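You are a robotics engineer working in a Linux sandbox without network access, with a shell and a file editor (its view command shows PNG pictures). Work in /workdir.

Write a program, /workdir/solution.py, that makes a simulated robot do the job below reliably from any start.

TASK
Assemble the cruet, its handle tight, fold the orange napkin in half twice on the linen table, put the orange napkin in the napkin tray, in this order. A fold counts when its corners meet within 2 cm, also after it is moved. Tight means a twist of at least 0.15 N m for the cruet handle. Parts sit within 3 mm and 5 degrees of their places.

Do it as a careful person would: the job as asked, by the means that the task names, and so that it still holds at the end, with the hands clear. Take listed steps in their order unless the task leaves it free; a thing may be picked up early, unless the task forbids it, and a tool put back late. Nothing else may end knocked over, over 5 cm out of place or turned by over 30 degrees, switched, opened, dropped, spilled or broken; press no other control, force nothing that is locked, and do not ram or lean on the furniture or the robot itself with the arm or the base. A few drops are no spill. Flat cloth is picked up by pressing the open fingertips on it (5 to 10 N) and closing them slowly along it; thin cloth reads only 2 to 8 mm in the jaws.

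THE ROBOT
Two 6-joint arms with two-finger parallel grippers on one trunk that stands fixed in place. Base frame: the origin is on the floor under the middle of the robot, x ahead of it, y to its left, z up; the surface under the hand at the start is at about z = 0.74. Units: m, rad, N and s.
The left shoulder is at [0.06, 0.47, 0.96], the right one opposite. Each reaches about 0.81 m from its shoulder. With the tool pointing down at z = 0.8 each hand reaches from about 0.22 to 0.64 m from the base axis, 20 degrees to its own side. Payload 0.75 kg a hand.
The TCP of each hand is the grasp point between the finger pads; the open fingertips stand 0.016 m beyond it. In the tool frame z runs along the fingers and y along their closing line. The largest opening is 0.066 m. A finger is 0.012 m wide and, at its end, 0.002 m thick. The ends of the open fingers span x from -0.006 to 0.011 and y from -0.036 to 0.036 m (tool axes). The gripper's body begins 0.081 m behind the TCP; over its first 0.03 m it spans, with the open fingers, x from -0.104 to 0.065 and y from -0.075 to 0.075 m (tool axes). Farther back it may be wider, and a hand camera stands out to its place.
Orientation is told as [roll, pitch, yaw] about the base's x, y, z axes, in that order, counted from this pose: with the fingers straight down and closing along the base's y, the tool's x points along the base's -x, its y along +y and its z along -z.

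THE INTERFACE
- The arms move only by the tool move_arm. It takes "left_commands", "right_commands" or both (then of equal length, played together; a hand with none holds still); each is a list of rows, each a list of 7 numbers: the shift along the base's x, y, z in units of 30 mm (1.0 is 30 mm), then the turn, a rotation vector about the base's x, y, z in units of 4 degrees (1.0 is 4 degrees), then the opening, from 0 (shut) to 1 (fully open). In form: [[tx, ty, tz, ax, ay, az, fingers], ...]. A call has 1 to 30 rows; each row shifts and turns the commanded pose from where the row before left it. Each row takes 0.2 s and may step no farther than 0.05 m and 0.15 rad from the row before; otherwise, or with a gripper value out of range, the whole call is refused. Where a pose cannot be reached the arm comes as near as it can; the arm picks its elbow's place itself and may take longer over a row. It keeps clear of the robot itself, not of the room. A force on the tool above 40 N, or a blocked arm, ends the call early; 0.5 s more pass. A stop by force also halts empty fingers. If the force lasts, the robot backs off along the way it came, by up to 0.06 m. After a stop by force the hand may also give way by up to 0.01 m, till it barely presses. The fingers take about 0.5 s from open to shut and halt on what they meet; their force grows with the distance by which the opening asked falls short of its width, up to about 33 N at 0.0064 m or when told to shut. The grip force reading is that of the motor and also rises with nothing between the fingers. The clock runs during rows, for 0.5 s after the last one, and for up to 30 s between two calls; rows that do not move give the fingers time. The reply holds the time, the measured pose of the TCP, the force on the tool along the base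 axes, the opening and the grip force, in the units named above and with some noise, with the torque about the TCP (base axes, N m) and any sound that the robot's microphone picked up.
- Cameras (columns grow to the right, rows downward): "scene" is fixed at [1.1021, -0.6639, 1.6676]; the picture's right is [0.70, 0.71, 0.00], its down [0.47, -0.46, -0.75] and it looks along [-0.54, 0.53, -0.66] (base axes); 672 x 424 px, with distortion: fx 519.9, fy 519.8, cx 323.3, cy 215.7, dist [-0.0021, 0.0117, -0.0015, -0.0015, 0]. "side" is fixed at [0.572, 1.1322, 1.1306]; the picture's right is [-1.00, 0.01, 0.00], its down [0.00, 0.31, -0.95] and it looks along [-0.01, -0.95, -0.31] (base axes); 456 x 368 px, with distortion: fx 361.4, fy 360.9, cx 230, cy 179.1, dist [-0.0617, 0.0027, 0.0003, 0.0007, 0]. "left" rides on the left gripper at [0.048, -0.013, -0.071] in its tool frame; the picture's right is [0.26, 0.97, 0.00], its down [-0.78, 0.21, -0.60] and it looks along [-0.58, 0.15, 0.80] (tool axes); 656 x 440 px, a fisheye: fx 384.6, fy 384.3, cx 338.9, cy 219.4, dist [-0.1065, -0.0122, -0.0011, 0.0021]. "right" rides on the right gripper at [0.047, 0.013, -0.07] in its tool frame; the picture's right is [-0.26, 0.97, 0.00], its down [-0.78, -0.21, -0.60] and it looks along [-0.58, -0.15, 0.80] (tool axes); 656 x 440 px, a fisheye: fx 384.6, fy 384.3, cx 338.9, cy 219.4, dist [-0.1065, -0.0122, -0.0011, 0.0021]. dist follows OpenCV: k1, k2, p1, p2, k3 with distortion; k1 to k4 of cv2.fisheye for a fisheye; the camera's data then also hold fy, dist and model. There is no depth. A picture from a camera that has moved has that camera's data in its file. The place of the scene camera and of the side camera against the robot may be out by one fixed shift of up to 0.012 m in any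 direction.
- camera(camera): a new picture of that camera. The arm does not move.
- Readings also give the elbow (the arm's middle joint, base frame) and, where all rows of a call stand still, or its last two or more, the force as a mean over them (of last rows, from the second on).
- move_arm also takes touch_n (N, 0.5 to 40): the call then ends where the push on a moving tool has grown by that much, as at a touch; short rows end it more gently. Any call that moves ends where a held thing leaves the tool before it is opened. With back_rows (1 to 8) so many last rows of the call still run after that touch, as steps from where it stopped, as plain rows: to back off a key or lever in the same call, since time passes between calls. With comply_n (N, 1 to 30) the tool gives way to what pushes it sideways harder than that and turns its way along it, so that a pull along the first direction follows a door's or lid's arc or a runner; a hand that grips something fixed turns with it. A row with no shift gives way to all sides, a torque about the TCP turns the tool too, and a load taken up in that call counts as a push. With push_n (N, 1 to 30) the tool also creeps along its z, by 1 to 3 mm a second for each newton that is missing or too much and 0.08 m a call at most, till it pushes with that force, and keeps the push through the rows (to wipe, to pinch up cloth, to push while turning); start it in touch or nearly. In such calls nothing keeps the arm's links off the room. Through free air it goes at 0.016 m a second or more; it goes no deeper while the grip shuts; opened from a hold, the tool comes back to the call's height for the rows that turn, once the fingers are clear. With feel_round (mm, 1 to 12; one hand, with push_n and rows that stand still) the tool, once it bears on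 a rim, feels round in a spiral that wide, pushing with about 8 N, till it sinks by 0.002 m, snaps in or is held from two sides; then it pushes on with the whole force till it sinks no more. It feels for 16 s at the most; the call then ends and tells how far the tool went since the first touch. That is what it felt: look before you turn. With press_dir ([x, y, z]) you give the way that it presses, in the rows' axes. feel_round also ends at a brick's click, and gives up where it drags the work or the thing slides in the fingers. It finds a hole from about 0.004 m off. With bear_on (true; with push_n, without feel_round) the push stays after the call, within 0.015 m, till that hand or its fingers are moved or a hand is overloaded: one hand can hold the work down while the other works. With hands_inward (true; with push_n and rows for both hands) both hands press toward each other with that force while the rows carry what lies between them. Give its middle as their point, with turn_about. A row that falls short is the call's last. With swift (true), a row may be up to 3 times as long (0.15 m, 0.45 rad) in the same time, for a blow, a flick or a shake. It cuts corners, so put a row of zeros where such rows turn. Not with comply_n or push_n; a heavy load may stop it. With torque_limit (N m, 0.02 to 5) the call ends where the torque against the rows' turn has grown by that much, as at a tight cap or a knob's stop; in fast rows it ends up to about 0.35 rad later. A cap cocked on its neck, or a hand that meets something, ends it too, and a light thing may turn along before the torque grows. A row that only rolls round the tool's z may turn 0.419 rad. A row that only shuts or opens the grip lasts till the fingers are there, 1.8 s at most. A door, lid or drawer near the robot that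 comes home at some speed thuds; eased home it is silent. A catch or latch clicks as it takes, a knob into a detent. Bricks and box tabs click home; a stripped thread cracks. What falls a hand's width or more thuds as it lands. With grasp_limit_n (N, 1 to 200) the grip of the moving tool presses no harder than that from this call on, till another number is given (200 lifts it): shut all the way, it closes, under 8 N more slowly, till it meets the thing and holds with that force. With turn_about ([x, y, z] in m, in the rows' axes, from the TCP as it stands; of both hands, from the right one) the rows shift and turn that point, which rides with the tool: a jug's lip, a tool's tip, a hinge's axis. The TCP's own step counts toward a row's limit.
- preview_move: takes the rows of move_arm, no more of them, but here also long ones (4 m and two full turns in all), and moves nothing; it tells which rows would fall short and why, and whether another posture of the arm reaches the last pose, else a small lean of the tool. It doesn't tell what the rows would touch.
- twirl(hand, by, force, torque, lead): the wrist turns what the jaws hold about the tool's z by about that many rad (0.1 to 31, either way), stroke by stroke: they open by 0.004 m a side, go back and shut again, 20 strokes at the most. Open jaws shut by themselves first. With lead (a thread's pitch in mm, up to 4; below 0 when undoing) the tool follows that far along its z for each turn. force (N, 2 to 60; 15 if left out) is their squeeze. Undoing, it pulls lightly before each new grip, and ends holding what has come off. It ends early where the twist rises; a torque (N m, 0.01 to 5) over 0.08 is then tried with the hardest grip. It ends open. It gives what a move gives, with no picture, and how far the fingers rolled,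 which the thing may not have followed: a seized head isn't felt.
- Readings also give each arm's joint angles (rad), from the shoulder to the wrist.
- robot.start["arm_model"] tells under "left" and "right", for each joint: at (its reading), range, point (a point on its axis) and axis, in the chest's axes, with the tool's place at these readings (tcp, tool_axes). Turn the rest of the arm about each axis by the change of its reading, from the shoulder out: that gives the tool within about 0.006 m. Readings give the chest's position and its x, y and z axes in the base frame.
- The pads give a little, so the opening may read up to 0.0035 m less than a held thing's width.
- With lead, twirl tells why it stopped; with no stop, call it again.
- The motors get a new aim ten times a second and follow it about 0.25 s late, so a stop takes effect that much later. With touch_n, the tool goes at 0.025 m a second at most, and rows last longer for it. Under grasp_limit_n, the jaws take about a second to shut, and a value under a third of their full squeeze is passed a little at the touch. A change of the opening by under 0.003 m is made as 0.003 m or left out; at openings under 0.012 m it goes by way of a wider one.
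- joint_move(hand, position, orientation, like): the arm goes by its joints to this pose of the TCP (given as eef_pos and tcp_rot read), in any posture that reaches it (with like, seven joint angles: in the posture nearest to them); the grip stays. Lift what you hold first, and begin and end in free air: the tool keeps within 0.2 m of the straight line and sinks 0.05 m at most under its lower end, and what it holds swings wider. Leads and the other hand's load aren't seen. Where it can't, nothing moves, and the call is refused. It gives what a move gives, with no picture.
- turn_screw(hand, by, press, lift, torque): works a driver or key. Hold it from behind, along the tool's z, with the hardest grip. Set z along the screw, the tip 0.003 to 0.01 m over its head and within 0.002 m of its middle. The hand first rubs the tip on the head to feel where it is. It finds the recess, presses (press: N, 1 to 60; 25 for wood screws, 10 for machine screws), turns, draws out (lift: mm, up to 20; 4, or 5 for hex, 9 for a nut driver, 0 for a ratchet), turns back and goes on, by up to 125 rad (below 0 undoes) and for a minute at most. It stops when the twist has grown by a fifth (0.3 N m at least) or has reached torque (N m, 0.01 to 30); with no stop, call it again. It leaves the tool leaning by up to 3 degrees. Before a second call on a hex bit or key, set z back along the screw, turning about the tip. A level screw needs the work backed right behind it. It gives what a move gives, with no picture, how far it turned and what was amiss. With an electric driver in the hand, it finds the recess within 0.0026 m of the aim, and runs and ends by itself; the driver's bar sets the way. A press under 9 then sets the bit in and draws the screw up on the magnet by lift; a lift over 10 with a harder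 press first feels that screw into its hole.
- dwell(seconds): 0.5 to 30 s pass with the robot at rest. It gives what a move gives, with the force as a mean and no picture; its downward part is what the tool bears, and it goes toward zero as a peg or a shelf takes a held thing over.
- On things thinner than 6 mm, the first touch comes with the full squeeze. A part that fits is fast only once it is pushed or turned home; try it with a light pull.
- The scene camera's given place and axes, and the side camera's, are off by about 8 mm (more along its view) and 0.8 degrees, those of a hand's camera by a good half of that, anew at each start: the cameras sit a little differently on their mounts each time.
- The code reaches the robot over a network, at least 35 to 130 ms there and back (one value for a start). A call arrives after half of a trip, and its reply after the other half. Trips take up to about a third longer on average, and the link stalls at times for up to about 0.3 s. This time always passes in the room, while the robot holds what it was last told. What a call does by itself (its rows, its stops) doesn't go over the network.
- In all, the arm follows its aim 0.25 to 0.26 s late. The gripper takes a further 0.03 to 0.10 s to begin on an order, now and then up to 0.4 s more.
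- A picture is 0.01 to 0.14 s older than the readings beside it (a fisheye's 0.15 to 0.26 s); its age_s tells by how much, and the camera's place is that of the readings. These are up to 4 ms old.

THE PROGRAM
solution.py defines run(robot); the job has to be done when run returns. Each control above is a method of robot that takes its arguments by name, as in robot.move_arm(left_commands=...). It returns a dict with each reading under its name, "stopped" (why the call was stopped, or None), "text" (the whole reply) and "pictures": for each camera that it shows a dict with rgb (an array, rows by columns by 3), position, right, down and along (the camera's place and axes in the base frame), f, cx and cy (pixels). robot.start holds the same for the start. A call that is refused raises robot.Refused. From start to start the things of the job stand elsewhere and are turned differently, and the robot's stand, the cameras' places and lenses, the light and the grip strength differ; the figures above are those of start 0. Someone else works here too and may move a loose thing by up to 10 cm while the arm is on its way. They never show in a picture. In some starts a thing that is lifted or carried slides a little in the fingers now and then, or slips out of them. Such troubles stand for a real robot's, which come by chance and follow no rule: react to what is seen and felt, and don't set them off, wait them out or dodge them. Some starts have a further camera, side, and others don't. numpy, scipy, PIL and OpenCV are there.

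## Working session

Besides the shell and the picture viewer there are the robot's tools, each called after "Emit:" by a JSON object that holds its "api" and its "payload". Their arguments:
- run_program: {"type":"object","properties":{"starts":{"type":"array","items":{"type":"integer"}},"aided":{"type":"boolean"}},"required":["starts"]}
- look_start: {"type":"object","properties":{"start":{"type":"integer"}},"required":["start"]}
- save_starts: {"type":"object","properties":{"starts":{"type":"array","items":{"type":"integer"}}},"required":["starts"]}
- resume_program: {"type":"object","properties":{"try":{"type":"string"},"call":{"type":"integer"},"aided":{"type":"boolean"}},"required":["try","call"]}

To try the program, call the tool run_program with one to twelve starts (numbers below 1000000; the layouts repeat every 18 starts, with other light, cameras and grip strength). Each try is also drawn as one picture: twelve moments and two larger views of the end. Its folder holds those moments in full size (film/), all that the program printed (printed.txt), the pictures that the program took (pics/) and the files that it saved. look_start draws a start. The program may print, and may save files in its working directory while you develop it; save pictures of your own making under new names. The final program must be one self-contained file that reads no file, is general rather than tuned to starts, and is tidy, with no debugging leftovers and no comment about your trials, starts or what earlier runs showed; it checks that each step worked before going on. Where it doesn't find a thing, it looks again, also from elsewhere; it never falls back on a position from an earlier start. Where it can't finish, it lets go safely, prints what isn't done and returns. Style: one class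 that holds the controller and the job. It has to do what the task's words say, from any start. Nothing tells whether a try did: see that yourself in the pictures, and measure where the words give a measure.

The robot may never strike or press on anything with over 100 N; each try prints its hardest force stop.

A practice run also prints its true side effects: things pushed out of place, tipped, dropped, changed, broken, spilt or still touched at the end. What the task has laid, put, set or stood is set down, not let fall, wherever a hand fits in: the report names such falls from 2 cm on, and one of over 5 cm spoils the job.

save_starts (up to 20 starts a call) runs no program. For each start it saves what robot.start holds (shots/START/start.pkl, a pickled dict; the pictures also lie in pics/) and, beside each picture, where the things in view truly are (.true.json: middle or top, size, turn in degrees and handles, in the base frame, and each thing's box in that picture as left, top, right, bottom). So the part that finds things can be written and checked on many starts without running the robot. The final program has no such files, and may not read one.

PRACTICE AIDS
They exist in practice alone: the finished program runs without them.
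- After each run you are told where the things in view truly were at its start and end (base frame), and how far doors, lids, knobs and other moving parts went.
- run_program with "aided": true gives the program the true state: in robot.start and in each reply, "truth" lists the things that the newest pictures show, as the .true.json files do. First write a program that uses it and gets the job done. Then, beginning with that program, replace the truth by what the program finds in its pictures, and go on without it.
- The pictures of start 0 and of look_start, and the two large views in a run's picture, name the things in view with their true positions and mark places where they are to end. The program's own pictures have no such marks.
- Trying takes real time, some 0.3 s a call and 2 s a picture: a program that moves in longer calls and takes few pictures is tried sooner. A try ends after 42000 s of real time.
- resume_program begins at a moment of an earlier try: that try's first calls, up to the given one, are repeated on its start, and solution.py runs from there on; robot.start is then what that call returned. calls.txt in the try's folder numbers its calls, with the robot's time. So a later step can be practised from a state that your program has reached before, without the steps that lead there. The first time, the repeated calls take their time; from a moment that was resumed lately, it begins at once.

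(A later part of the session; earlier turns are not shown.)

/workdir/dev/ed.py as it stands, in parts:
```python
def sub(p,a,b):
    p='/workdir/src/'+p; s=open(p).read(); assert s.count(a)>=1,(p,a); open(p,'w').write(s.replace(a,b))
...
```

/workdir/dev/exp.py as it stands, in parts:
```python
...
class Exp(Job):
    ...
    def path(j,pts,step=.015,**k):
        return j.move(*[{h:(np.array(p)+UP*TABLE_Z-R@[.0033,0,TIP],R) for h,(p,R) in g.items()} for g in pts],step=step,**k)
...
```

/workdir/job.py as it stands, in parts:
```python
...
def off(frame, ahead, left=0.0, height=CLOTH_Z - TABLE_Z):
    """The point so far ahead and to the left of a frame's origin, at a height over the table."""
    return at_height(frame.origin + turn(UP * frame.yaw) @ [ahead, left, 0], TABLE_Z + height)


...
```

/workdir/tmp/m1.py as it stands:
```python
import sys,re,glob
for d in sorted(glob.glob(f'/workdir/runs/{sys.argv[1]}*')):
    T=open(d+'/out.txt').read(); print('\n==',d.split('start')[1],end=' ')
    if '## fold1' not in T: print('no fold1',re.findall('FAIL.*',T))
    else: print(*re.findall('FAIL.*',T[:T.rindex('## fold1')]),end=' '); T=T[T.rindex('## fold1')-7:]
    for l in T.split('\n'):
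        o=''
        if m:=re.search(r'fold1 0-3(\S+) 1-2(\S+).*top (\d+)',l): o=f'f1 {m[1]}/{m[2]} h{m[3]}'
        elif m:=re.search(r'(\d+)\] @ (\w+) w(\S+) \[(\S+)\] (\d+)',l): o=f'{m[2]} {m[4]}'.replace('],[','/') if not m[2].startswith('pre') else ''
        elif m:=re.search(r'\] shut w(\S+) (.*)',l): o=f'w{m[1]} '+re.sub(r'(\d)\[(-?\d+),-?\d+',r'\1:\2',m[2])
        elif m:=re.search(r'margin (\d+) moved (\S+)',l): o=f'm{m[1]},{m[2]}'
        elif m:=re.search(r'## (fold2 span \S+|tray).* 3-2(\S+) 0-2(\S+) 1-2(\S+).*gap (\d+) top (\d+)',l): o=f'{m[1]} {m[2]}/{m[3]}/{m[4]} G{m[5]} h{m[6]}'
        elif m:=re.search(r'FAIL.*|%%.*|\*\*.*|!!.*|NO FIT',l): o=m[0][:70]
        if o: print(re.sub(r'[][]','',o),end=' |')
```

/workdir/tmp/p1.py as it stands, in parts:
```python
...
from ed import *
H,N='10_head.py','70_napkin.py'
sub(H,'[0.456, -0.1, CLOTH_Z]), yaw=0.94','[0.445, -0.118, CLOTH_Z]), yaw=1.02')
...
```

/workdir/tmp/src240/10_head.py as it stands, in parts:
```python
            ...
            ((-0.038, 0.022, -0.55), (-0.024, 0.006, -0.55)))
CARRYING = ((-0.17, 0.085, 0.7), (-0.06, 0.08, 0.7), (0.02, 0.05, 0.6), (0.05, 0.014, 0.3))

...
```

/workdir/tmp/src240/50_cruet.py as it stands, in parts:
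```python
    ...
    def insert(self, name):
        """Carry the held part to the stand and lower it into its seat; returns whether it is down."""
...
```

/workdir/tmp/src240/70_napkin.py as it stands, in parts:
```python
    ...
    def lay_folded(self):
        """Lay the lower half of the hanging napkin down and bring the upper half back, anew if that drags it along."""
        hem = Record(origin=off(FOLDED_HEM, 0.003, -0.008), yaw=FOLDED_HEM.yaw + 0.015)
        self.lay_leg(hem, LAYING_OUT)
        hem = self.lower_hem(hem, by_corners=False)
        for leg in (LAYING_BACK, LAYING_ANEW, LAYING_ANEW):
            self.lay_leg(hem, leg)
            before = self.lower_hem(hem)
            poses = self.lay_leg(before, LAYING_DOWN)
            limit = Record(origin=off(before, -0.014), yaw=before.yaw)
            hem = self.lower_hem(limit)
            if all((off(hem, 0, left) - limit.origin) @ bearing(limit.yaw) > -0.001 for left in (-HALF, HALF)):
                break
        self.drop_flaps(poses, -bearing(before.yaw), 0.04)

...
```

```bash
cd /workdir && python3 tmp/m1.py 240; cat dev/n4.py; cat tmp/nap.py | tail -30
```

```text
== 100 FAIL anew [[37,181,41],[32,-175,32],[1,-175,1],[-4,179,1]] f1 -4,-6/4,-2 h8 |flat -3,-6,1/-9,-2,1 |w405,24 r  |m24,0 |w19,24 l  |%% K 43,26 |free 3,28,1/-2,32,1 |m25,0 |w19,19 r 0:-3,-34 3:-2,-34 |m26,0 |w19,19 l  |fold2 span 0.127 6,-4/6,0/2,6 G10 h17 |w659,81 r  |m26,-46 |w27,81 l  |tray 1,1/4,5/2,7 G7 h22 |
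== 80  f1 -4,-3/1,1 h6 |flat -3,-2,2/-6,2,1 |w405,21 r  |m23,0 |w24,19 l  |%% K 35,31 |free -3,41,2/-6,41,1 |m28,0 |w22,20 r 0:0,-36 3:0,-34 |m25,0 |w21,19 l  |fold2 span 0.123 7,1/9,1/0,2 G10 h17 |w660,64 r  |m25,-36 |w25,36 l  |tray -1,2/3,4/-1,3 G5 h23 |
== 94  f1 -2,1/-2,5 h6 |flat -3,-1,2/-2,1,1 |w398,27 r  |m26,0 |w24,27 l  |%% K 47,24 |free 8,31,2/7,31,1 |m19,8 |w20,20 r 0:-18,-25 3:-10,-26 |m28,0 |w20,20 l  |fold2 span 0.131 2,4/6,3/-4,-2 G12 h20 |w660,31 r  |m28,-39 |w17,27 l  |tray -9,1/3,2/-3,0 G12 h43 |
== 95  f1 4,0/3,1 h12 |flat -6,1,2/-5,-3,1 |w400,70 r  |m22,0 |w22,16 l  |%% K 32,22 |free -2,38,2/-4,31,1 |m20,0 |w22,22 r 0:-16,-28 3:-7,-30 |m23,-6 |w22,19 l  |fold2 span 0.143 1,4/5,10/-1,6 G13 h22 |w659,80 r  |m23,-39 |w26,26 l  |tray -6,3/3,10/-1,8 G12 h30 |
== 96  f1 -6,-5/-4,0 h12 |flat 0,-4,1/-5,3,1 |w396,25 r  |m20,6 |w22,25 l  |%% K 39,29 |free 10,29,1/7,32,1 |m29,0 |w22,22 r 0:-6,-35 3:-3,-35 |m26,0 |w22,18 l  |fold2 span 0.136 2,1/3,1/1,-1 G4 h17 |w659,65 r  |m26,-30 |w29,29 l  |tray 0,2/2,2/1,2 G4 h22 |
== 97  f1 -3,-6/3,-3 h8 |flat 3,-4,1/-3,-1,1 |w400,21 r  |m24,0 |w18,18 l  |%% K 47,27 |free 10,34,1/5,37,1 |m23,0 |w18,21 r 0:-2,-31 3:-5,-31 |m28,0 |w18,21 l  |fold2 span 0.120 11,0/11,-6/1,4 G14 h20 |w660,99 r  |m28,-35 |w25,87 l  |tray 9,0/13,2/2,5 G13 h27 |
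== 98  f1 -4,-6/0,-2 h7 |flat -3,1,3/-8,4,1 |w400,63 r  |m25,0 |w20,27 l  |%% K 46,37 |free 4,38,1/0,40,1 |m14,9 |w20,22 r 0:-13,-26 3:-10,-27 |m28,0 |w20,20 l  |fold2 span 0.134 7,5/8,5/1,2 G11 h16 |w660,35 r  |m28,-28 |w40,27 l  |tray 5,4/7,5/0,3 G9 h57 |
== 99  f1 5,2/4,0 h12 |flat -6,0,2/-4,-5,1 |w402,19 r  |m26,0 |w19,19 l  |%% K 47,30 |free 6,47,1/8,33,1 |m29,0 |w19,19 r 0:-25,-21 3:-3,-33 |m20,-18 |w24,19 l  |fold2 span 0.145 0,0/7,19/-5,3 G20 h23 |w659,86 r  |m20,-38 |w27,27 l  |tray -4,3/11,21/-5,8 G24 h37 |"""tracing on top of the napkin pipeline"""
from tr import *
import os,job
del Exp.tips
def variant():
    n=int(open('/workdir/tmp/variant').read()); open('/workdir/tmp/variant','w').write(str(n+1)); return n
def i(v): return str(np.round(np.array(v)*1e3).astype(int).tolist()).replace(', ',',')
def rel(f,p): return (p-at_height(f.origin,0))@turn(UP*f.yaw)
_fit=job.fit_edges
class N4(Trace):
    grips={}; stage=0; limit=.035; busy=('orange napkin',)
    def __init__(j,robot,state=None):
        super().__init__(robot,state); j.insets=cycle(INSETS)
        for h in HANDS: j.arms[h].ranges=np.array([[-3.054,3.054],[-1.815,1.2217],[.035,3.107],[-3.054,3.054],[-1.83,2.199],[-3.054,3.054]])
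        def fit(views,frame,path,*a):
            r=_fit(views,frame,path,*a); C=j.T(False)[0]
            if not r: print(f'[{j.robot.n}] NO FIT',i(rel(frame,C))); return r
            K=np.array(path)[1:-1]; Q=rel(r,C)
            print(f'[{j.robot.n}] fit {r.merit:.2f} moved',i(rel(frame,r.origin)[:2]),i(r.yaw-frame.yaw),'true',*[f'{k}'+i(Q[k,:2]-p) for p in K for k in range(4) if norm(Q[k]-[*p,0])<.03]); j.frame=r
            return r
        job.fit_edges=fit
    def watch(j):
        j.busy=tuple(set(j.busy)|{'orange napkin'}); super().watch()
    def T(j,new=True):
        if new: j.robot.camera(camera='scene')
        t=j.robot.true('orange napkin')
        return (np.array(t['own_corners'])-UP*.74,t['top_z']-.74) if t else (np.zeros((4,3)),0)
    def W(j): return 'w'+i([j.width(h)*10 for h in HANDS])
    def state(j,l,yaw=None,new=True):
        C,top=j.T(new); M=turn(UP*(j.frame.yaw if yaw is None else yaw))[:,:2]
        pairs=((0,3),(1,2)) if j.stage<2 else ((3,2),(0,2),(1,2),(0,3),(0,1),(3,1)); g=max(norm(C[a]-C[b]) for a,b in pairs)
        print(f'[{j.robot.n}] ##',l,*[f'{a}-{b}'+i((C[a]-C[b])@M) for a,b in pairs[:3]],'z',i(C[:,2]),'gap',i(g),'top',i(top))
        return g
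    def C(j,l,*cams):
        j.pics(*cams); C,top=j.T(); print(f'[{j.robot.n}]',l,i(C),j.W(),*[h[0]+i(j.tips(h)-UP*.74) for h in HANDS]); return C+UP*.74
    def held_at(j,hand,new=False):
        C=j.T(new)[0]+UP*.74; return hand[0]+' '+' '.join(f'{k}'+i((C[k]-j.tips(hand))@j.pose(hand)[1]) for k in range(4) if norm(C[k]-j.tips(hand))<.07 and C[k,2]>.746)
    def find_napkin(j,*a,**k):
        n=super().find_napkin(*a,**k); C=j.T(False)[0]
        print(f'[{j.robot.n}] found',i(n.corners[:,:2]),'size',i(n.size),'yaw',round(n.yaw,2),'fill',round(n.area/n.size.prod(),2),'err',i([e for e in (norm((C-c)[:,:2]).min() for c in n.corners) if e<.06])); return n
    def find_tray(j):
        t=super().find_tray(); T=j.robot.true('napkin tray'); print(f'[{j.robot.n}] tray',round(t.merit,2),i(t.origin),round(np.degrees(t.yaw)),T and (i(T['centre']),T['yaw'])); return t
    def shut_on_lower_finger(j,h,corner,style):
        C=j.T(False)[0]; Q=rel(corner,C)
        print(f'[{j.robot.n}] margin',i(j.grips[h].margin),'moved',i(rel(corner,j.frame.origin)[1]),'tip',i(rel(corner,j.tips(h)-UP*.74-(j.width(h)/2+.002)*upper_side(j.pose(h)[1]))),*[f'{k}'+i(Q[k]) for k in range(4) if norm(Q[k])<.07]); return super().shut_on_lower_finger(h,corner,style)
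    def shut(j,h,*a):
        super().shut(h,*a); print(f'[{j.robot.n}] shut',j.W(),j.held_at(h,True))
    def set_down(j):
        print(f'[{j.robot.n}] FAIL set_down',sys.exc_info()[1]); super().set_down()
    def check_unmoved(j,hands):
        P=j.napkin.points[None,::5]; V=[]; look=j.look; j.look=lambda c:V.append(look(c)) or V[-1]
        try: super().check_unmoved(hands)
        finally: del j.look; v=sum(cloth_votes(x,P)/norm(P-x.place) for x in V); print(f'[{j.robot.n}] unmoved {np.mean(v<0):.3f} {np.mean(v>0):.2f}')
    def first_fold(j): j.save('cruet'); super().first_fold()
    def take_crease(j,strip):
        j.f2=Record(origin=strip.corners[1]+.177*bearing(strip.yaw+np.pi/2),yaw=strip.yaw); j.S('flat'); f=super().take_crease(strip); print('%% K',i(rel(j.f2,f.origin)[:2])); return f
    def take_pair(j,fold):
        j.args=fold,; j.S('free'); j.save('free'); return super().take_pair(fold)
    def regrip_fold(j,*a):
        j.args=a; j.save('pair'); super().regrip_fold(*a)
    def S(j,l): C,top=j.T(); print(f'[{j.robot.n}] @',l,j.W(),i(rel(j.f2,C)[[0,3]]-[0,-.177,0]),i(top))
    def slip_under(j,hand,corner,style,*a):
        if j.stage!=1: return super().slip_under(hand,corner,style,*a)
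        def move(*g,**k): del j.move; j.move(*g,**k); print(f'[{j.robot.n}] @ pre'+('K' if style is job.UNDER_CREASE else hand[0])); j.pics(hand)
        j.move=move; super().slip_under(hand,corner,style,*a)
    def take_hem(j,hem):
        j.hem=hem; j.save('take'); return super().take_hem(hem)
    def hang(j):
        j.save('two'); super().hang(); print('span',i(j.span),j.W(),j.held_at('left',True),j.held_at('right')); j.save('hang')
    def drop_flaps(j,poses,*a):
        j.T(); print(f'[{j.robot.n}] drop',j.W(),*[j.held_at(h)+' at'+i(rel(j.frame,j.tips(h))-UP*.74) for h in poses],i(rel(j.frame,j.T(False)[0])[1:3]) if j.stage==1 else ''); super().drop_flaps(poses,*a)
    def lay_folded(j,*a):
        r=super().lay_folded(*a); j.stage=1; j.state('fold1'); j.save('fold1'); return r
    def lay_leg(j,hem,leg):
        j.leg=leg
        if leg is job.LAYING_ANEW: print(f'[{j.robot.n}] FAIL anew',i(rel(j.frame,j.T(False)[0])))
        return super().lay_leg(hem,leg)
    def lower_hem(j,*a,**k):
        V=[]; look=j.look; j.look=lambda c:V.append(look(c)) or V[-1]
        try: h=super().lower_hem(*a,**k)
        finally: del j.look
        A=np.arange(.13,.23,.001)
        if j.leg is job.LAYING_DOWN: print('   ## creep',i(rel(a[0],np.array([off(h,0,y) for y in (HALF,-HALF)]))[:,0]-.014),'fold at',i([A[cloth_votes(v,np.array([[off(h,x,y,.004) for x in A]]))[0]>0].max(initial=0) for v,y in zip(V[1:],(.15,-.15))]),'tips',*[i(rel(h,j.tips(x))[:2]) for x in HANDS])
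        return h
    def flip_end(j,*a):
        j.args=a; j.save('held2'); r=super().flip_end(*a); j.stage=2; j.state(f'fold2 span {j.span:.3f}'); j.save('fold2'); return r
    def top_view(j):
        c=j.robot.true('orange napkin')['centre']; j.set_opening(HANDS,.066,1)
        j.move({'left':j.holding('left',np.array([c[0]-.06,c[1]+.07,.92]),pointing_down(-.9)),'right':j.holding('right',np.array([.3,-.24,.97]),pointing_down(.9))},step=.04); j.pics('left'); print('TOP',j.robot.n)
    def scoop(j,*a):
        super().scoop(*a)
        if j.stage==2: j.state('held3',new=False)
        else: j.S('shut')
    def lay_in_tray(j,*a):
        j.state('held4'); j.args=a; j.save('held4')
        super().lay_in_tray(*a); j.move({'left':viewpoint(at_height(a[1].origin,TABLE_Z),.2,0,.06)}); j.pics('left'); j.state('tray',0); print(j.robot.true('napkin tray')['centre'],i(np.array(j.robot.true('orange napkin')['corners'])-a[1].origin))
    def fresh(j,n):
        j.robot.n=n; j.reading=j.robot.start
        for h in HANDS: j.arms[h].opening=j.width(h); j.reset_aim(h)
        return j
import sys; sys.path[:0]=['/workdir/dev']
from n4 import *
class Y(N4):
    def assemble_cruet(j): pass
    def second_fold(j): super().second_fold(); j.top_view()
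def run(robot): Y(robot).run()
```

```bash
cd /workdir && cat src/20_geom.py src/30_control.py
```

```text
def turn(vector):
    return cv2.Rodrigues(np.asarray(vector, float))[0]


def turn_vector(matrix):
    return Rotation.from_matrix(matrix).as_rotvec()


def norm(vector):
    return np.linalg.norm(vector, axis=-1)


def unit(vector):
    return vector / (norm(vector)[..., None] + 1e-12)


def at_height(point, z):
    return np.array([point[0], point[1], z])


def apart(one, other):
    """The distance between two places seen from above, where height is known least well."""
    return norm((one - other) * [1, 1, 0.4])


def heading(vector):
    return np.arctan2(vector[1], vector[0])


def bearing(yaw):
    return np.array([np.cos(yaw), np.sin(yaw), 0.0])


def pointing_down(yaw, lean=0.0):
    """Tool axes with the camera facing along yaw and the fingers leaning that way."""
    return turn(UP * yaw) @ turn([0, -lean, 0]) @ FINGERS_DOWN


def tipped(yaw, tilt):
    """The axes of a thing that has tipped over backward from yaw."""
    return turn(UP * yaw) @ turn([0, -tilt, 0])


def astride(part, middle, yaw, lean=0.0):
    """The tool pose with the fingers on both sides of a part's middle."""
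    tool = pointing_down(yaw, lean)
    return middle + tool @ (UP * min(0.012, part.radius - 0.004) - TIPS), tool


def pitched(hand, yaw, pitch, lean=0.0, spin=0.0):
    """Tool axes that close along yaw, with the fingers pitched that way and leaning toward the other hand.

    The camera faces the other hand too, unless the tool is spun about the fingers."""
    return turn(-pitch * bearing(yaw + np.pi / 2)) @ pointing_down(yaw - SIDE[hand] * np.pi / 2, lean) @ turn(spin * UP)


def upper_side(tool):
    """The way from the lower finger to the upper one."""
    return tool[:, 1] * np.sign(tool[2, 1])


def off(frame, ahead, left=0.0, height=CLOTH_Z - TABLE_Z):
    """The point so far ahead and to the left of a frame's origin, at a height over the table."""
    return at_height(frame.origin + turn(UP * frame.yaw) @ [ahead, left, 0], TABLE_Z + height)


def viewpoint(target, height, yaw, back):
    """A tool pose at a height over the table from which the hand's camera sees a target."""
    return at_height(target - back * bearing(yaw), TABLE_Z + height), pointing_down(yaw)


def forward(chain, angles):
    """TCP, tool axes, joint axes and joint points at these joint angles."""
    spin, shift, axes, points = np.eye(3), np.zeros(3), [], []
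    for axis, point, angle in zip(chain.axes, chain.points, angles - chain.rest):
        axes.append(spin @ axis)
        points.append(spin @ point + shift)
        step = turn(axis * angle)
        shift, spin = shift + spin @ (point - step @ point), spin @ step
    return spin @ chain.tcp + shift, spin @ chain.tool, np.array(axes), np.array(points)


def overreach(chain, pose, stretch):
    """By how much a pose takes the wrist beyond a share of the arm's length."""
    shoulder, elbow, wrist = chain.points[[1, 2, 4]]
    way = pose[0] + pose[1] @ chain.tool.T @ (wrist - chain.tcp) - shoulder
    return unit(way) * max(0.0, norm(way) - stretch * (norm(elbow - shoulder) + norm(wrist - elbow)))


def inverse(chain, pose, angles):
    """The joint angles near the given ones that bring the tool to a pose, or as near as the arm reaches."""
    pose = pose[0] - overreach(chain, pose, 0.993), pose[1]
    for _ in range(30):
        tcp, tool, axes, points = forward(chain, angles)
        error = np.r_[pose[0] - tcp, turn_vector(pose[1] @ tool.T)]
        if np.abs(error).max() < 1e-6:
            break
        slope = np.c_[np.cross(axes, tcp - points), axes].T
        step = np.linalg.solve(slope.T @ slope + 1e-5 * np.eye(6), slope.T @ error)
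        angles = angles + step / max(1.0, np.abs(step).max() / 0.3)
    return angles


def with_errors(chain, errors):
    """A chain with offsets of its six joints, a shift of its tool at rest and a tilt of its base."""
    bent = Record(**{**vars(chain), "rest": chain.rest - errors[:6]})
    tilt = turn([*errors[9:11], 0])
    shift = chain.tcp + errors[6:9] - tilt @ forward(bent, chain.rest)[0]
    return Record(rest=bent.rest, points=chain.points @ tilt.T + shift, axes=chain.axes @ tilt.T,
                  tcp=tilt @ chain.tcp + shift, tool=tilt @ chain.tool)


def joint_lead(chain, angles, senses):
    """How far each joint's aim has to lie beyond an angle that it approaches in the given sense."""
    tcp, tool, axes, points = forward(chain, angles)

    def lever(mass):
        return (np.cross(mass - points, -UP) * axes).sum(1)

    load = (lever(tcp + tool @ [0.005, 0, -0.107]) + lever(points[4]) * [0, 0.33, 0.33, 0, 0, 0]
            + lever(points[2]) * [0, 1.24, 0, 0, 0, 0])
    return senses * (FRICTION + FRICTION_BY_LEVER * np.abs(load)) - SAG * load


def between(start, end, count):
    """Evenly spaced poses from just after start up to end."""
    spin = turn_vector(end[1] @ start[1].T)
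    return [(start[0] + (end[0] - start[0]) * t, turn(spin * t) @ start[1]) for t in np.arange(1, count + 1) / count]


def project(view, points):
    """Pixels of points in space."""
    x, y, z = np.moveaxis((np.asarray(points) - view.place) @ view.axes, -1, 0)
    k = view.dist
    if view.fisheye:
        r = np.hypot(x, y) + 1e-12
        angle = np.minimum(np.arctan2(r, z), 1.4)
        gain = angle * np.polyval([k[3], k[2], k[1], k[0], 1], angle ** 2) / r
        return np.stack([x * gain, y * gain], -1) * view.focal + view.centre
    x, y = x / np.maximum(z, 1e-3), y / np.maximum(z, 1e-3)
    r2 = np.minimum(x * x + y * y, 2.0)
    gain = np.polyval([k[4], k[1], k[0], 1], r2)
    return np.stack([x * gain + 2 * k[2] * x * y + k[3] * (r2 + 2 * x * x),
                     y * gain + 2 * k[3] * x * y + k[2] * (r2 + 2 * y * y)], -1) * view.focal + view.centre


def sample(image, pixels):
    """Image values at pixels; zero outside."""
    grid = np.clip(pixels, -9, 9999).astype(np.float32).reshape(-1, pixels.shape[-2], 2)
    return cv2.remap(image, grid, None, cv2.INTER_LINEAR).reshape(pixels.shape[:-1] + image.shape[2:])


def level_grid(centre, half, step):
    """Points of a level square, rows along x and columns along y."""
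    ticks = np.arange(-half, half + step / 2, step)
    return np.stack(np.meshgrid(ticks, ticks, [0.0], indexing="ij"), -1)[:, :, 0] + centre


def unhidden(points, eye, solids):
    """Which points an eye sees past upright tubes."""
    rays, seen = eye - points, np.ones(len(points), bool)
    for x, y, inner, outer, z0, z1 in solids:
        first, last = np.sort(np.clip(([[z0], [z1]] - points[:, 2]) / (rays[:, 2] + 1e-9), 0, 1), 0)
        entry = points[:, :2] + rays[:, :2] * first[:, None] - (x, y)
        run = rays[:, :2] * (last - first)[:, None]
        nearest = norm(entry + run * np.clip(-(entry * run).sum(1) / (norm(run) ** 2 + 1e-14), 0, 1)[:, None])
        farthest = np.maximum(norm(entry), norm(entry + run))
        seen &= ~((last > first + 5e-4) & (nearest < outer - 1e-4) & (farthest > inner + 1e-4))
    return seen


def outline(shape, eye):
    """Points, tangents and rim flags of the edges that a shape shows to an eye, all in the shape's frame."""
    rows = []
    for index, (x, y, r, z) in enumerate(shape.circles):
        a = np.linspace(0, 2 * np.pi, int(np.clip(r * 3500, 24, 100)), endpoint=False)
        rows.append(np.c_[x + r * np.cos(a), y + r * np.sin(a), z + 0 * a,
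                          -np.sin(a), np.cos(a), 0 * a, 0 * a + (index < shape.rims)])
    for x, y, _, r, z0, z1 in shape.solids:
        toward = eye[:2] - (x, y)
        for side in (-1, 1):
            a = np.arctan2(toward[1], toward[0]) + side * np.arccos(min(1.0, r / (norm(toward) + 1e-9)))
            heights = np.arange(z0 + 0.002, z1 - 0.001, 0.002) if norm(toward) > 1.3 * r else []
            rows += [[(x + r * np.cos(a), y + r * np.sin(a), z, 0, 0, 1, 0)] for z in heights]
    rows = np.vstack(rows)
    rows = rows[unhidden(rows[:, :3], eye, shape.solids)]
    return rows[:, :3], rows[:, 3:6], rows[:, 6] > 0


def edge_normals(view, points, tangents):
    pixels = project(view, points)
    along = unit(project(view, points + 1e-4 * unit(tangents)) - pixels)
    return pixels, np.stack([-along[..., 1], along[..., 0]], -1)


def find_edges(image, pixels, normals, reach, weights=None):
    """Offset along each normal to the best edge within reach, and its strength.

    Where a row of weights isn't zero, only a fall of that mix of colours counts as an edge."""
    steps = np.arange(-reach - 1, reach + 1.01, 0.5)
    profile = sample(image, pixels[:, None] + normals[:, None] * steps[:, None])
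    change = profile[:, 2:] - profile[:, :-2]
    strength = norm(change)
    if weights is not None:
        fall = np.maximum(-(change * weights[:, None]).sum(2), 0)
        strength = np.where(weights.any(1)[:, None], fall, strength)
    before, here, after = strength[:, :-2], strength[:, 1:-1], strength[:, 2:]
    merit = (here >= after) * (here > before) * np.sqrt(here) * np.exp(-0.5 * (steps[2:-2] / (0.8 * reach)) ** 2)
    best = np.arange(len(pixels)), merit.argmax(1)
    fine = 0.25 * (before[best] - after[best]) / (before[best] - 2 * here[best] + after[best] - 1e-6)
    return steps[2:-2][best[1]] + np.clip(fine, -0.5, 0.5), here[best] * (merit[best] > 0)


def fit_shape(view, shape, pose, spread, slack, others=(), prior=None):
    """Lay a shape's edges on the picture's, which lie within slack (m) of them.

    spread: how far its place (3) and turn (3) may be from the prior."""
    place, axes = pose
    prior = prior or pose
    stiffness = np.diag(1 / np.square(spread))
    support, count = 0.0, 0
    scale = view.focal[0] / norm(place + axes @ shape.circles[0, [0, 1, 3]] - view.place)
    grain = max(1.0, 0.0004 * scale)
    for reach in np.round(np.geomspace(max(4.0, slack * scale / grain), 2.0, 5)):
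        local, tangents, rim = outline(shape, (view.place - place) @ axes)
        points = place + local @ axes.T
        pixels, normals = edge_normals(view, points, tangents @ axes.T)
        seen = (sample(view.free, pixels) > 0.99) & unhidden(points, view.place, others)
        count = seen.sum()
        if count < 15:
            return Record(place=place, axes=axes, support=0.0, count=count)
        local, pixels, normals = local[seen], pixels[seen], normals[seen]
        offsets, strength = find_edges(view.image, pixels, normals * grain, reach, rim[seen, None] * BRASS)
        targets, normals = pixels + normals * grain * offsets[:, None], normals / grain
        trust = np.clip((strength - 4) / 8, 0, 1) * np.where(rim[seen], max(1.0, reach / 2), 1.0)
        for _ in range(3):
            arms = local @ axes.T
            pixels = project(view, place + arms)
            miss = ((pixels - targets) * normals).sum(1)
            slope = np.stack([((project(view, place + arms + 1e-5 * e) - pixels) * normals).sum(1) / 1e-5
                              for e in np.eye(3)], 1)
            slope = np.c_[slope, np.cross(arms, slope)]
            weight = trust / (1 + (4 * miss / reach) ** 2) / (0.5 * reach) ** 2
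            drift = np.r_[place - prior[0], turn_vector(axes @ prior[1].T)]
            step = -np.linalg.solve(slope.T @ (slope * weight[:, None]) + stiffness,
                                    slope.T @ (weight * miss) + stiffness @ drift)
            place, axes = place + step[:3], turn(step[3:]) @ axes
        support = float(np.mean((np.abs(miss) < 1.2) * np.minimum(trust, 1)))
    return Record(place=place, axes=axes, support=support, count=count)


def edge_field(view, grid):
    """A picture's edges on a level grid, as complex numbers up to 1 long with twice their normal's angle."""
    pixels = project(view, grid)
    gx, gy = np.gradient(cv2.GaussianBlur(sample(view.image, pixels), (0, 0), 0.7), axis=(0, 1))
    field = ((gx + 1j * gy) ** 2).sum(2)
    return field * cv2.erode(sample(view.free, pixels), np.ones((3, 3))) / (np.abs(field) + 60)


def correlate(field, pattern):
    return sum(cv2.filter2D(np.ascontiguousarray(part(field)), -1, np.ascontiguousarray(part(pattern)),
                            borderType=cv2.BORDER_CONSTANT) for part in (np.real, np.imag))


def circle_score(view, grid, radius, width):
    """How well a circle about each point of a level grid lies on edges of the picture."""
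    step = grid[1, 0, 0] - grid[0, 0, 0]
    spots = level_grid(np.zeros(3), step * np.ceil((radius + 3 * width) / step), step) @ [1, 1j, 0]
    band = np.exp(-0.5 * ((np.abs(spots) - radius) / width) ** 2)
    return correlate(edge_field(view, grid), band / band.sum() * np.exp(2j * np.angle(spots)))


def bar_scores(view, grid, radius, length, yaws):
    """For each yaw, how well the two sides of a bar about each point of a level grid lie on edges of the picture."""
    step, field = grid[1, 0, 0] - grid[0, 0, 0], edge_field(view, grid)
    spots = level_grid(np.zeros(3), step * np.ceil(length / step), step) @ [1, 1j, 0] * np.exp(-1j * yaws)[:, None, None]
    bands = np.exp(-0.5 * ((np.abs(spots.imag) - radius) / step) ** 2) * (np.abs(spots.real) < length / 2)
    return np.array([correlate(field, -band / band.sum() * np.exp(2j * yaw)) for band, yaw in zip(bands, yaws)])


def likeliest(fits):
    return max(fits, key=lambda fit: fit.merit, default=NO_MATCH)


def peaks(score, count):
    """Indices of the highest local maxima of a map."""
    rows, columns = np.nonzero((score >= cv2.dilate(score, np.ones((7, 7)))) & (score > 0))
    order = np.argsort(-score[rows, columns])[:count]
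    return list(zip(rows[order], columns[order]))


def hsv(rgb):
    """Hue (degrees, with the reds around 0), saturation and value of pixels."""
    converted = cv2.cvtColor(rgb.reshape(1, -1, 3).astype(np.float32) / 255, cv2.COLOR_RGB2HSV).reshape(rgb.shape)
    hue, saturation, value = np.moveaxis(converted, -1, 0)
    return (hue + 60) % 360 - 60, saturation, value


def coloured(rgb, colour):
    """Which pixels are of the named colour."""
    hue, saturation, value = hsv(rgb)
    return {"gold": (hue > 25) & (hue < 65) & (saturation > 0.35),
            "green": (hue > 70) & (hue < 180) & (saturation > 0.25),
            "brown": (hue > -25) & (hue < 36) & (saturation > 0.15) & (value < 0.85),
            "black": value < 0.4,
            "chrome": saturation * value < 0.25,
            "white": (saturation < 0.35) & (value > 0.35)}[colour]


def parting_hue(view):
    """A hue between those that the napkin and the table have in this camera's colours."""
    hue, saturation, value = hsv(view.rgb[::4, ::4])
    cloth, wood = [np.median(np.r_[hue[(hue > low) & (hue < high) & (saturation > least) & (value > 0.4)], [usual] * 50])
                   for low, usual, high, least in ((5, 16, 25, 0.5), (27, 38, 70, 0.25))]
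    return 0.35 * cloth + 0.65 * wood


def cloth_votes(view, grid):
    """For each point of a grid: 1 where the view shows orange cloth, -1 where it shows wood, else 0."""
    pixels = project(view, grid)
    rgb = sample(cv2.GaussianBlur(view.rgb, (0, 0), 0.8), pixels)
    hue, saturation, value = hsv(rgb)
< truncated lines 323-454 >
... self.held = None              # pose of the part in the right hand, in the tool frame
        self.napkin = None            # its outline where it was last seen
        self.taken = {}               # the pose in which each hand last shut on the napkin
        self.span = 0.0               # between the fingertips that hold the napkin's hem
        self.insets = cycle(INSETS)   # where the fold is pinched up next
        self.grips = {}               # how each hand holds its corner

    # ---- Arms ----

    def arm_record(self, hand):
        start = self.robot.start
        model, chest = start["arm_model"][hand], np.array(start["chest position"])
        chain = Record(rest=np.array(model["at"])[JOINTS], points=np.array(model["point"])[JOINTS] + chest,
                       axes=unit(np.array(model["axis"])[JOINTS]), tcp=np.array(model["tcp"]) + chest,
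                       tool=turn(turn_vector(np.array(model["tool_axes"]).T)))
        arm = Record(read=chain, true=chain, skew=np.zeros(3), senses=np.zeros(6), aim=self.read_pose(hand),
                     opening=OPENING, ranges=np.array(model["range"])[JOINTS])
        picture = start["pictures"][hand]
        tcp, tool = arm.aim
        arm.mount = (tool.T @ (picture["position"] - tcp), tool.T @ self.camera_axes(picture))
        return arm

    def read_pose(self, hand):
        return (np.array(self.reading[hand + "_eef_pos"]),
                Rotation.from_euler("xyz", self.reading[hand + "_tcp_rot"]).as_matrix() @ FINGERS_DOWN)

    def angles(self, hand):
        return inverse(self.arms[hand].read, self.read_pose(hand), np.array(self.reading[hand + "_joint angles"])[JOINTS])

    def pose(self, hand):
        """Where the tool truly is."""
        return forward(self.arms[hand].true, self.angles(hand))[:2]

    def tips(self, hand):
        place, tool = self.pose(hand)
        return place + tool @ TIPS

    def reaches(self, hand, pose):
        arm = self.arms[hand]
        if overreach(arm.true, pose, 0.98).any():
            return False
        angles = inverse(arm.true, pose, self.angles(hand))
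        return np.minimum(angles - arm.ranges[:, 0], arm.ranges[:, 1] - angles).min() > 0.025

    def tips_at(self, hand, place, tool, axis=None):
        """The pose with the fingertips at a place; to reach it the tool leans about an axis, or its closing line."""
        axis = tool[:, 1] if axis is None else axis
        tools = [turn(lean * axis) @ tool for lean in sorted(np.arange(-35, 36) * 0.04, key=abs)]
        poses = [(place - leaning @ TIPS, leaning) for leaning in tools if leaning[2, 2] < -0.7]
        return next((pose for pose in poses if self.reaches(hand, pose)),
                    min(poses, key=lambda pose: norm(overreach(self.arms[hand].true, pose, 0.9))))

    def width(self, hand):
        return self.reading[hand + "_grip_width"]

    def send(self, aims, **options):
        """Play commanded poses, one a row, in as many calls as it takes; returns why it stopped early, if it did."""
        for first in range(0, max(map(len, aims.values())), 30):
            stopped = self.play({hand: poses[first:first + 30] for hand, poses in aims.items()}, **options)
            if stopped:
                return stopped
        return None

    def play(self, aims, openings=(), **options):
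        """One call of move_arm, keeping track of the pose and the opening that each hand is left aiming at."""
        passed = {hand: [self.arms[hand].aim] for hand in aims}
        for hand, poses in aims.items():
            arm, rows = self.arms[hand], []
            for row, (place, tool) in enumerate(poses):
                arm.opening = openings[row] if row < len(openings) else arm.opening
                shift, spin = place - arm.aim[0], turn_vector(tool @ arm.aim[1].T)
                shift, spin = shift / max(1, norm(shift) / 0.049), spin / max(1, norm(spin) / 0.148)
                rows.append([*map(float, shift / 0.03), *map(float, spin / np.radians(4)), float(arm.opening / OPENING)])
                arm.aim = arm.aim[0] + shift, turn(spin) @ arm.aim[1]
                passed[hand].append(arm.aim)
            options[hand + "_commands"] = rows
        self.reading = self.robot.move_arm(**options)
        stopped = self.reading["stopped"] or "".join(self.reading["text"].partition("out of reach")[1:]).split("\n")[0]
        for hand in aims if stopped else ():
            arm, (place, tool) = self.arms[hand], self.read_pose(hand)
            if "row's line" in stopped or not self.reading["stopped"]:
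                row = int(re.search(r"rows? (\d+)", stopped)[1])
                start, end = passed[hand][row - 1:row + 1]
                way = unit(end[0] - start[0]) * (norm(end[0] - start[0]) > 1e-6)
                arm.aim = end[0] + way * ((place - end[0]) @ way), end[1]
            else:
                arm.aim = place, tool
        return stopped

    def follow(self, paths, rest=1, **options):
        """Lead the hands through true poses, one a row, with their joints' sag and friction made up for."""
        aims = {}
        for hand, path in paths.items():
            arm, angles, aims[hand] = self.arms[hand], self.angles(hand), []
            for pose in path:
                wanted = inverse(arm.true, pose, angles)
                arm.senses = np.clip(arm.senses + (wanted - angles) / 0.001, -1, 1)
                angles = wanted
                led = np.clip(angles + joint_lead(arm.read, angles, arm.senses), *(arm.ranges + [0.025, -0.025]).T)
                aims[hand].append(forward(arm.read, led)[:2])
            aims[hand] += aims[hand][-1:] * rest
        return self.send(aims, **options)

    def move(self, *goals, step=0.025, **options):
        """Move in straight lines through goals, each a dict of a true pose for every hand that takes part."""
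        paths = {hand: [self.pose(hand)] for hand in goals[0]}
        for goal in goals:
            count = max(max(norm(goal[hand][0] - path[-1][0]) / step,
                            norm(turn_vector(goal[hand][1] @ path[-1][1].T)) / 0.11) for hand, path in paths.items())
            for hand, path in paths.items():
                path += between(path[-1], goal[hand], int(count) + 1)
        return self.follow({hand: path[1:] for hand, path in paths.items()}, **options)

    def settle(self, hand, pose, point, within=0.0006):
        """Come down on a pose in the same way again and again, aiming off by the last miss of a point of the tool."""
        arm, (place, axes) = self.arms[hand], pose
        angles = inverse(arm.true, pose, self.angles(hand))
        arm.senses = np.where(inverse(arm.true, (place - 0.01 * UP, axes), angles) < angles, -1.0, 1.0)
        for attempt in range(8):
            angles = inverse(arm.true, (place, axes), angles)
            back = angles + joint_lead(arm.read, angles, -arm.senses) - 0.006 * arm.senses
            ahead = angles + joint_lead(arm.read, angles, arm.senses)
            self.send({hand: [forward(arm.read, back + (ahead - back) * t)[:2] for t in (0, 0, 0.6, 0.85, 1, 1)]})
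            tcp, tool = self.pose(hand)
            miss = pose[0] - tcp + (pose[1] - tool) @ point
            if norm(miss * [1, 1, 0.3]) < within + 0.00005 * attempt:
                break
            place = place + miss / min(attempt + 1.3, 3)

    def lower(self, hand, depth, step=0.002, **options):
        """Shift the aim truly straight down, so that the joints keep their lead."""
        arm = self.arms[hand]
        aim = inverse(arm.read, arm.aim, self.angles(hand))
        tcp, tool = forward(arm.true, aim)[:2]
        path = between((tcp, tool), (tcp - depth * UP, tool), min(int(abs(depth) / step) + 1, 29))
        return self.send({hand: [forward(arm.read, inverse(arm.true, pose, aim))[:2] for pose in path + path[-1:]]},
                         **options)

    def roll(self, hand, angle, step, **options):
        """Turn the wrist alone, clockwise as the tool sees it."""
        place, tool = self.arms[hand].aim
        turns = np.linspace(0, angle, int(abs(angle) / step) + 2)[1:]
        return self.send({hand: [(place, tool @ turn(UP * a)) for a in turns]}, **options)

    def unroll(self, hand):
        """Turn the wrist to the middle of its range."""
        self.roll(hand, -self.angles(hand)[5], 0.145)

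    def relax(self, hand):
        """Take the lead for friction out of the aim, so that the arm stays put when shaken."""
        arm, angles = self.arms[hand], self.angles(hand)
        arm.senses = np.zeros(6)
        self.send({hand: [forward(arm.read, angles + joint_lead(arm.read, angles, arm.senses))[:2]]})

    def stay(self, hands, rows, **options):
        return self.send({hand: [self.arms[hand].aim] * rows for hand in hands}, **options)

    def set_opening(self, hands, opening, rows=3, **options):
        for hand in hands:
            self.arms[hand].opening = min(opening, OPENING)
        return self.stay(hands, rows, **options)

    def reset_aim(self, hand):
        """In free air, give the arm an absolute aim, so that the commanded pose is known exactly."""
        place, tool = self.read_pose(hand)
        place = place + 0.01 * UP
        try:
            self.reading = self.robot.joint_move(hand=hand, position=place.tolist(),
                                                 orientation=list(self.reading[hand + "_tcp_rot"]),
                                                 like=list(self.reading[hand + "_joint angles"]))
        except self.robot.Refused:
            return
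        self.arms[hand].aim = place, tool

    # ---- Cameras ----

    @staticmethod
    def camera_axes(picture):
        return turn(turn_vector(np.array([picture["right"], picture["down"], picture["along"]]).T))

    def look(self, camera):
        """A new picture with its camera's true pose and a mask of the pixels that show the room."""
        picture = self.robot.camera(camera=camera)["pictures"][camera]
        rgb = np.asarray(picture["rgb"], np.float32)
        view = Record(camera=camera, rgb=rgb, image=cv2.GaussianBlur(255 * (rgb / 255) ** 0.75, (0, 0), 0.7),
                      focal=np.array([picture["f"], picture.get("fy", picture["f"])]),
                      centre=np.array([picture["cx"], picture["cy"]]), dist=np.array(picture.get("dist", [0.0] * 5)),
                      fisheye=picture.get("model") == "fisheye",
                      given=(np.array(picture["position"]), self.camera_axes(picture)))
        free = np.zeros(rgb.shape[:2], np.float32)
        free[1:-1, 1:-1] = 1
        if camera in HANDS:
            view.angles = self.angles(camera)
            view.place, view.axes = self.arms[camera].mount
            for side in (-1, 1):
                for block in (FINGER_BLOCKS + [0, self.width(camera) / 2, 0]) * [1, side, 1]:
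                    cloud = np.linspace(block[:, None], block[None], 6).reshape(-1, 3)
                    cv2.fillConvexPoly(free, cv2.convexHull(project(view, cloud).astype(np.int32)), 0)
        view.free = cv2.erode(free, np.ones((7, 7)))
        return self.located(view)

    def located(self, view):
        """The view with its camera's pose as the calibration now has it."""
        if view.camera in HANDS:
            arm = self.arms[view.camera]
            tcp, tool = forward(arm.true, view.angles)[:2]
            skewed = tool @ turn(arm.skew)
            view.place, view.axes = tcp + TIP * tool[:, 2] + skewed @ (arm.mount[0] - TIP * UP), skewed @ arm.mount[1]
        else:
            view.place, view.axes = view.given[0] + self.scene_error[:3], turn(self.scene_error[3:]) @ view.given[1]
        return view

    def calibrate_camera(self, hand):
        """Find the hand camera's place on the tool from the dark fingers' edges; returns the share that fits."""
        arm, view = self.arms[hand], self.look(hand)
        view.place, view.axes = arm.mount
        points, tangents = [], []
        for side in (-1, 1):
            for start, end in (FINGER_EDGES + [0, self.width(hand) / 2, 0]) * [1, side, 1]:
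                points.append(np.linspace(start, end, 22)[1:-1])
                tangents.append(np.tile((end - start) * side, (20, 1)))
        points, tangents = np.vstack(points), np.vstack(tangents)
        normals = edge_normals(view, points, tangents)[1]
        ticks = np.arange(-0.016, 0.0161, 0.001)
        shifts = np.stack(np.meshgrid(ticks, ticks[4:-4], ticks), -1).reshape(-1, 1, 3)
        pixels = project(view, points[::3] - shifts)
        light = np.log(cv2.GaussianBlur(view.rgb.max(2), (0, 0), 1.5) + 20)
        contrast = sample(light, pixels + 4 * normals[::3]) - sample(light, pixels - 4 * normals[::3])
        shift = shifts[np.clip(contrast, -0.8, 0.8).sum(1).argmax(), 0]
        for reach in (6, 3, 2):
            pixels, normals = edge_normals(view, points - shift, tangents)
            offsets, strength = find_edges(view.image, pixels, normals, reach, np.full((len(pixels), 3), -0.5))
            targets, good = pixels + normals * offsets[:, None], strength > 10
            fit = least_squares(lambda s: ((project(view, points - s) - targets) * normals).sum(1) * good, shift,
                                loss="soft_l1", f_scale=0.4, x_scale=0.001)
            shift = fit.x
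        share = np.mean(good & (np.abs(fit.fun) < 1.2))
        if share > 0.6:
            arm.mount = arm.mount[0] + shift, arm.mount[1]
        return share

    def note_marks(self, view, marks):
        """Keep the pixels at which a view shows landmarks."""
        if marks:
            self.marks.update(marks)
            self.sightings.append((view, list(marks), project(view, list(marks.values()))))

    def calibrate_arms(self):
        """Fit the arms' and cameras' errors to all landmarks seen; returns the share of sightings that agree."""
        doubt, names = np.r_[ARM_DOUBT, ARM_DOUBT, SCENE_DOUBT], list(self.marks)

        def misses(values):
            *arm_errors, self.scene_error = np.split(values[:len(doubt)] * doubt, [len(ARM_DOUBT), -6])
            for arm, errors in zip(self.arms.values(), arm_errors):
                arm.true, arm.skew = with_errors(arm.read, errors), errors[-3:]
            for name, place in zip(names, values[len(doubt):].reshape(-1, 2) / 100):
                self.marks[name] = at_height(place, self.marks[name][2])
            return np.concatenate([(project(self.located(view), [self.marks[name] for name in seen]) - pixels).ravel()
                                   for view, seen, pixels in self.sightings])

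        def costs(values, scale):
            miss = misses(values)
            return np.r_[2 * np.sign(miss) * scale * np.sqrt(np.log1p((miss / scale) ** 2)), values[:len(doubt)]]

        values = np.r_[np.zeros(len(doubt)), np.ravel([self.marks[name][:2] for name in names]) * 100]
        for scale in (20.0, 1.5):
            values = least_squares(costs, values, args=(scale,), max_nfev=25).x
        return np.mean(np.abs(misses(values)) < 2)
```

```bash
cd /workdir && grep -h "## creep" runs/2{39,40}_start*/out.txt | head -40; python3 - <<'E'
import sys; sys.path.insert(0,'dev')
from ed import *
sub('70_napkin.py','off(before, -0.014)','off(before, -0.009)')
sub('10_head.py','(0.02, 0.05, 0.6), (0.05, 0.014, 0.3))','(0.012, 0.05, 0.6), (0.041, 0.014, 0.3))')
E
./build.sh; python3 dev/lint.py x | grep -v long; awk 'length>120{print FILENAME":"FNR": "$0}' src/*.py; ls runs/224_start91; cat runs/224_start91/printed.txt
```

```text
   ## creep [-25,-27] fold at [178,182] tips [52,160] [58,-152]
   ## creep [0,-2] fold at [167,174] tips [26,156] [31,-157]
   ## creep [-1,-9] fold at [166,189] tips [25,146] [35,-155]
   ## creep [1,-8] fold at [185,192] tips [25,142] [36,-161]
   ## creep [1,-7] fold at [166,191] tips [26,151] [36,-161]
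   ## creep [-10,1] fold at [165,169] tips [34,157] [29,-157]
   ## creep [-9,-20] fold at [177,208] tips [35,147] [47,-163]
   ## creep [2,-7] fold at [191,187] tips [23,146] [35,-164]
   ## creep [-18,-12] fold at [193,204] tips [47,161] [42,-151]
   ## creep [-1,-1] fold at [167,179] tips [29,159] [32,-153]
   ## creep [1,-3] fold at [166,171] tips [27,157] [30,-160]
   ## creep [1,-10] fold at [168,170] tips [28,152] [38,-154]
   ## creep [-13,-4] fold at [185,185] tips [37,160] [32,-157]
   ## creep [0,0] fold at [168,186] tips [25,148] [26,-163]
   ## creep [0,-5] fold at [166,179] tips [26,158] [32,-156]
   ## creep [-10,1] fold at [162,173] tips [38,158] [26,-169]
   ## creep [-11,-5] fold at [190,183] tips [38,159] [33,-157]
src/10_head.py:93:     [(0, 0, 76.4, 12.3)] + [(x, y, r - inset, z) for x, y, r in RINGS for inset, z in ((3.5, 24), (0, 12.3), (3.5, 12))],
src/20_geom.py:276:     spots = level_grid(np.zeros(3), step * np.ceil(length / step), step) @ [1, 1j, 0] * np.exp(-1j * yaws)[:, None, None]
src/20_geom.py:313:     cloth, wood = [np.median(np.r_[hue[(hue > low) & (hue < high) & (saturation > least) & (value > 0.4)], [usual] * 50])
src/20_geom.py:411:     return Record(points=points, area=len(points) * 0.002 ** 2, yaw=yaw, corners=points[(points @ diagonals.T).argmax(0)],
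src/20_geom.py:436:             best = Record(merit=merits.max(), yaw=yaw, origin=grid[half:-half, half:-half].reshape(-1, 3)[merits.argmax()])
src/30_control.py:42:         return inverse(self.arms[hand].read, self.read_pose(hand), np.array(self.reading[hand + "_joint angles"])[JOINTS])
src/30_control.py:87:                 rows.append([*map(float, shift / 0.03), *map(float, spin / np.radians(4)), float(arm.opening / OPENING)])
src/40_see.py:26:             radius, z = part.shape.circles[0, 2:] + (0, part.seat[2]) if name in self.seated else (part.radius + 0.002, RING_Z)
src/40_see.py:142:         swung = [(x, z, pitch) for x in (-0.005, 0, 0.005) for z in (-0.005, 0, 0.005, 0.01) for pitch in (-0.2, 0, 0.2)]
src/45_survey.py:34:             stand, corners = self.find_stand(ROUGH).place, (cloth_outline([self.look("scene")], 0.0) or self.find_napkin(SPREAD)).corners
src/50_cruet.py:48:                     if any(fit.merit + old.merit > 2 * SURE and apart(fit.offset, old.offset) < 0.004 for old in earlier):
src/70_napkin.py:89:         self.shut(hand, [(place + (opening - style.opening) / 2 * upper_side(tool), tool) for opening in openings], openings)
src/70_napkin.py:118:         """The pose with the fingertips at a spot, leaning that way, or from the shoulder, as far as it takes to reach."""
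src/70_napkin.py:120:         poses = [(spot - leaning @ TIPS, leaning) for leaning in (turn(lean * axis) @ tool for lean in np.arange(0, 1.1, 0.03))]
src/70_napkin.py:141:         self.move(*[{hand: self.holding(hand, self.tips(hand) + shift + rise * UP, self.pose(hand)[1]) for hand in hands}
src/70_napkin.py:207:                                    pitched(hand, hem.yaw, pitch, lean, grip.spin), bearing(hem.yaw) if pitch < 0 else None)
src/70_napkin.py:229:         """Lift the napkin over the place where it is to lie; the taut hem tells how far from its corner the left holds."""
src/70_napkin.py:291:         views, pair = [self.look(camera) for camera in ("scene", *HANDS)], Record(origin=off(end, 0, -half), yaw=end.yaw)
src/70_napkin.py:335:         self.move({"right": self.holding("right", off(spine, 0.04, -0.035, 0.055), pitched("right", spine.yaw, 0.55, 0.4))}, step=0.01)
src/70_napkin.py:338:         self.move({"right": self.holding("right", off(spine, 0.04, -0.035, 0.02), pitched("right", spine.yaw, 0.55, 0.4))}, step=0.01)
calls.txt
film
film.png
pics
printed.txt
solution.py
The cruet is assembled and the folded napkin lies in its tray.
```

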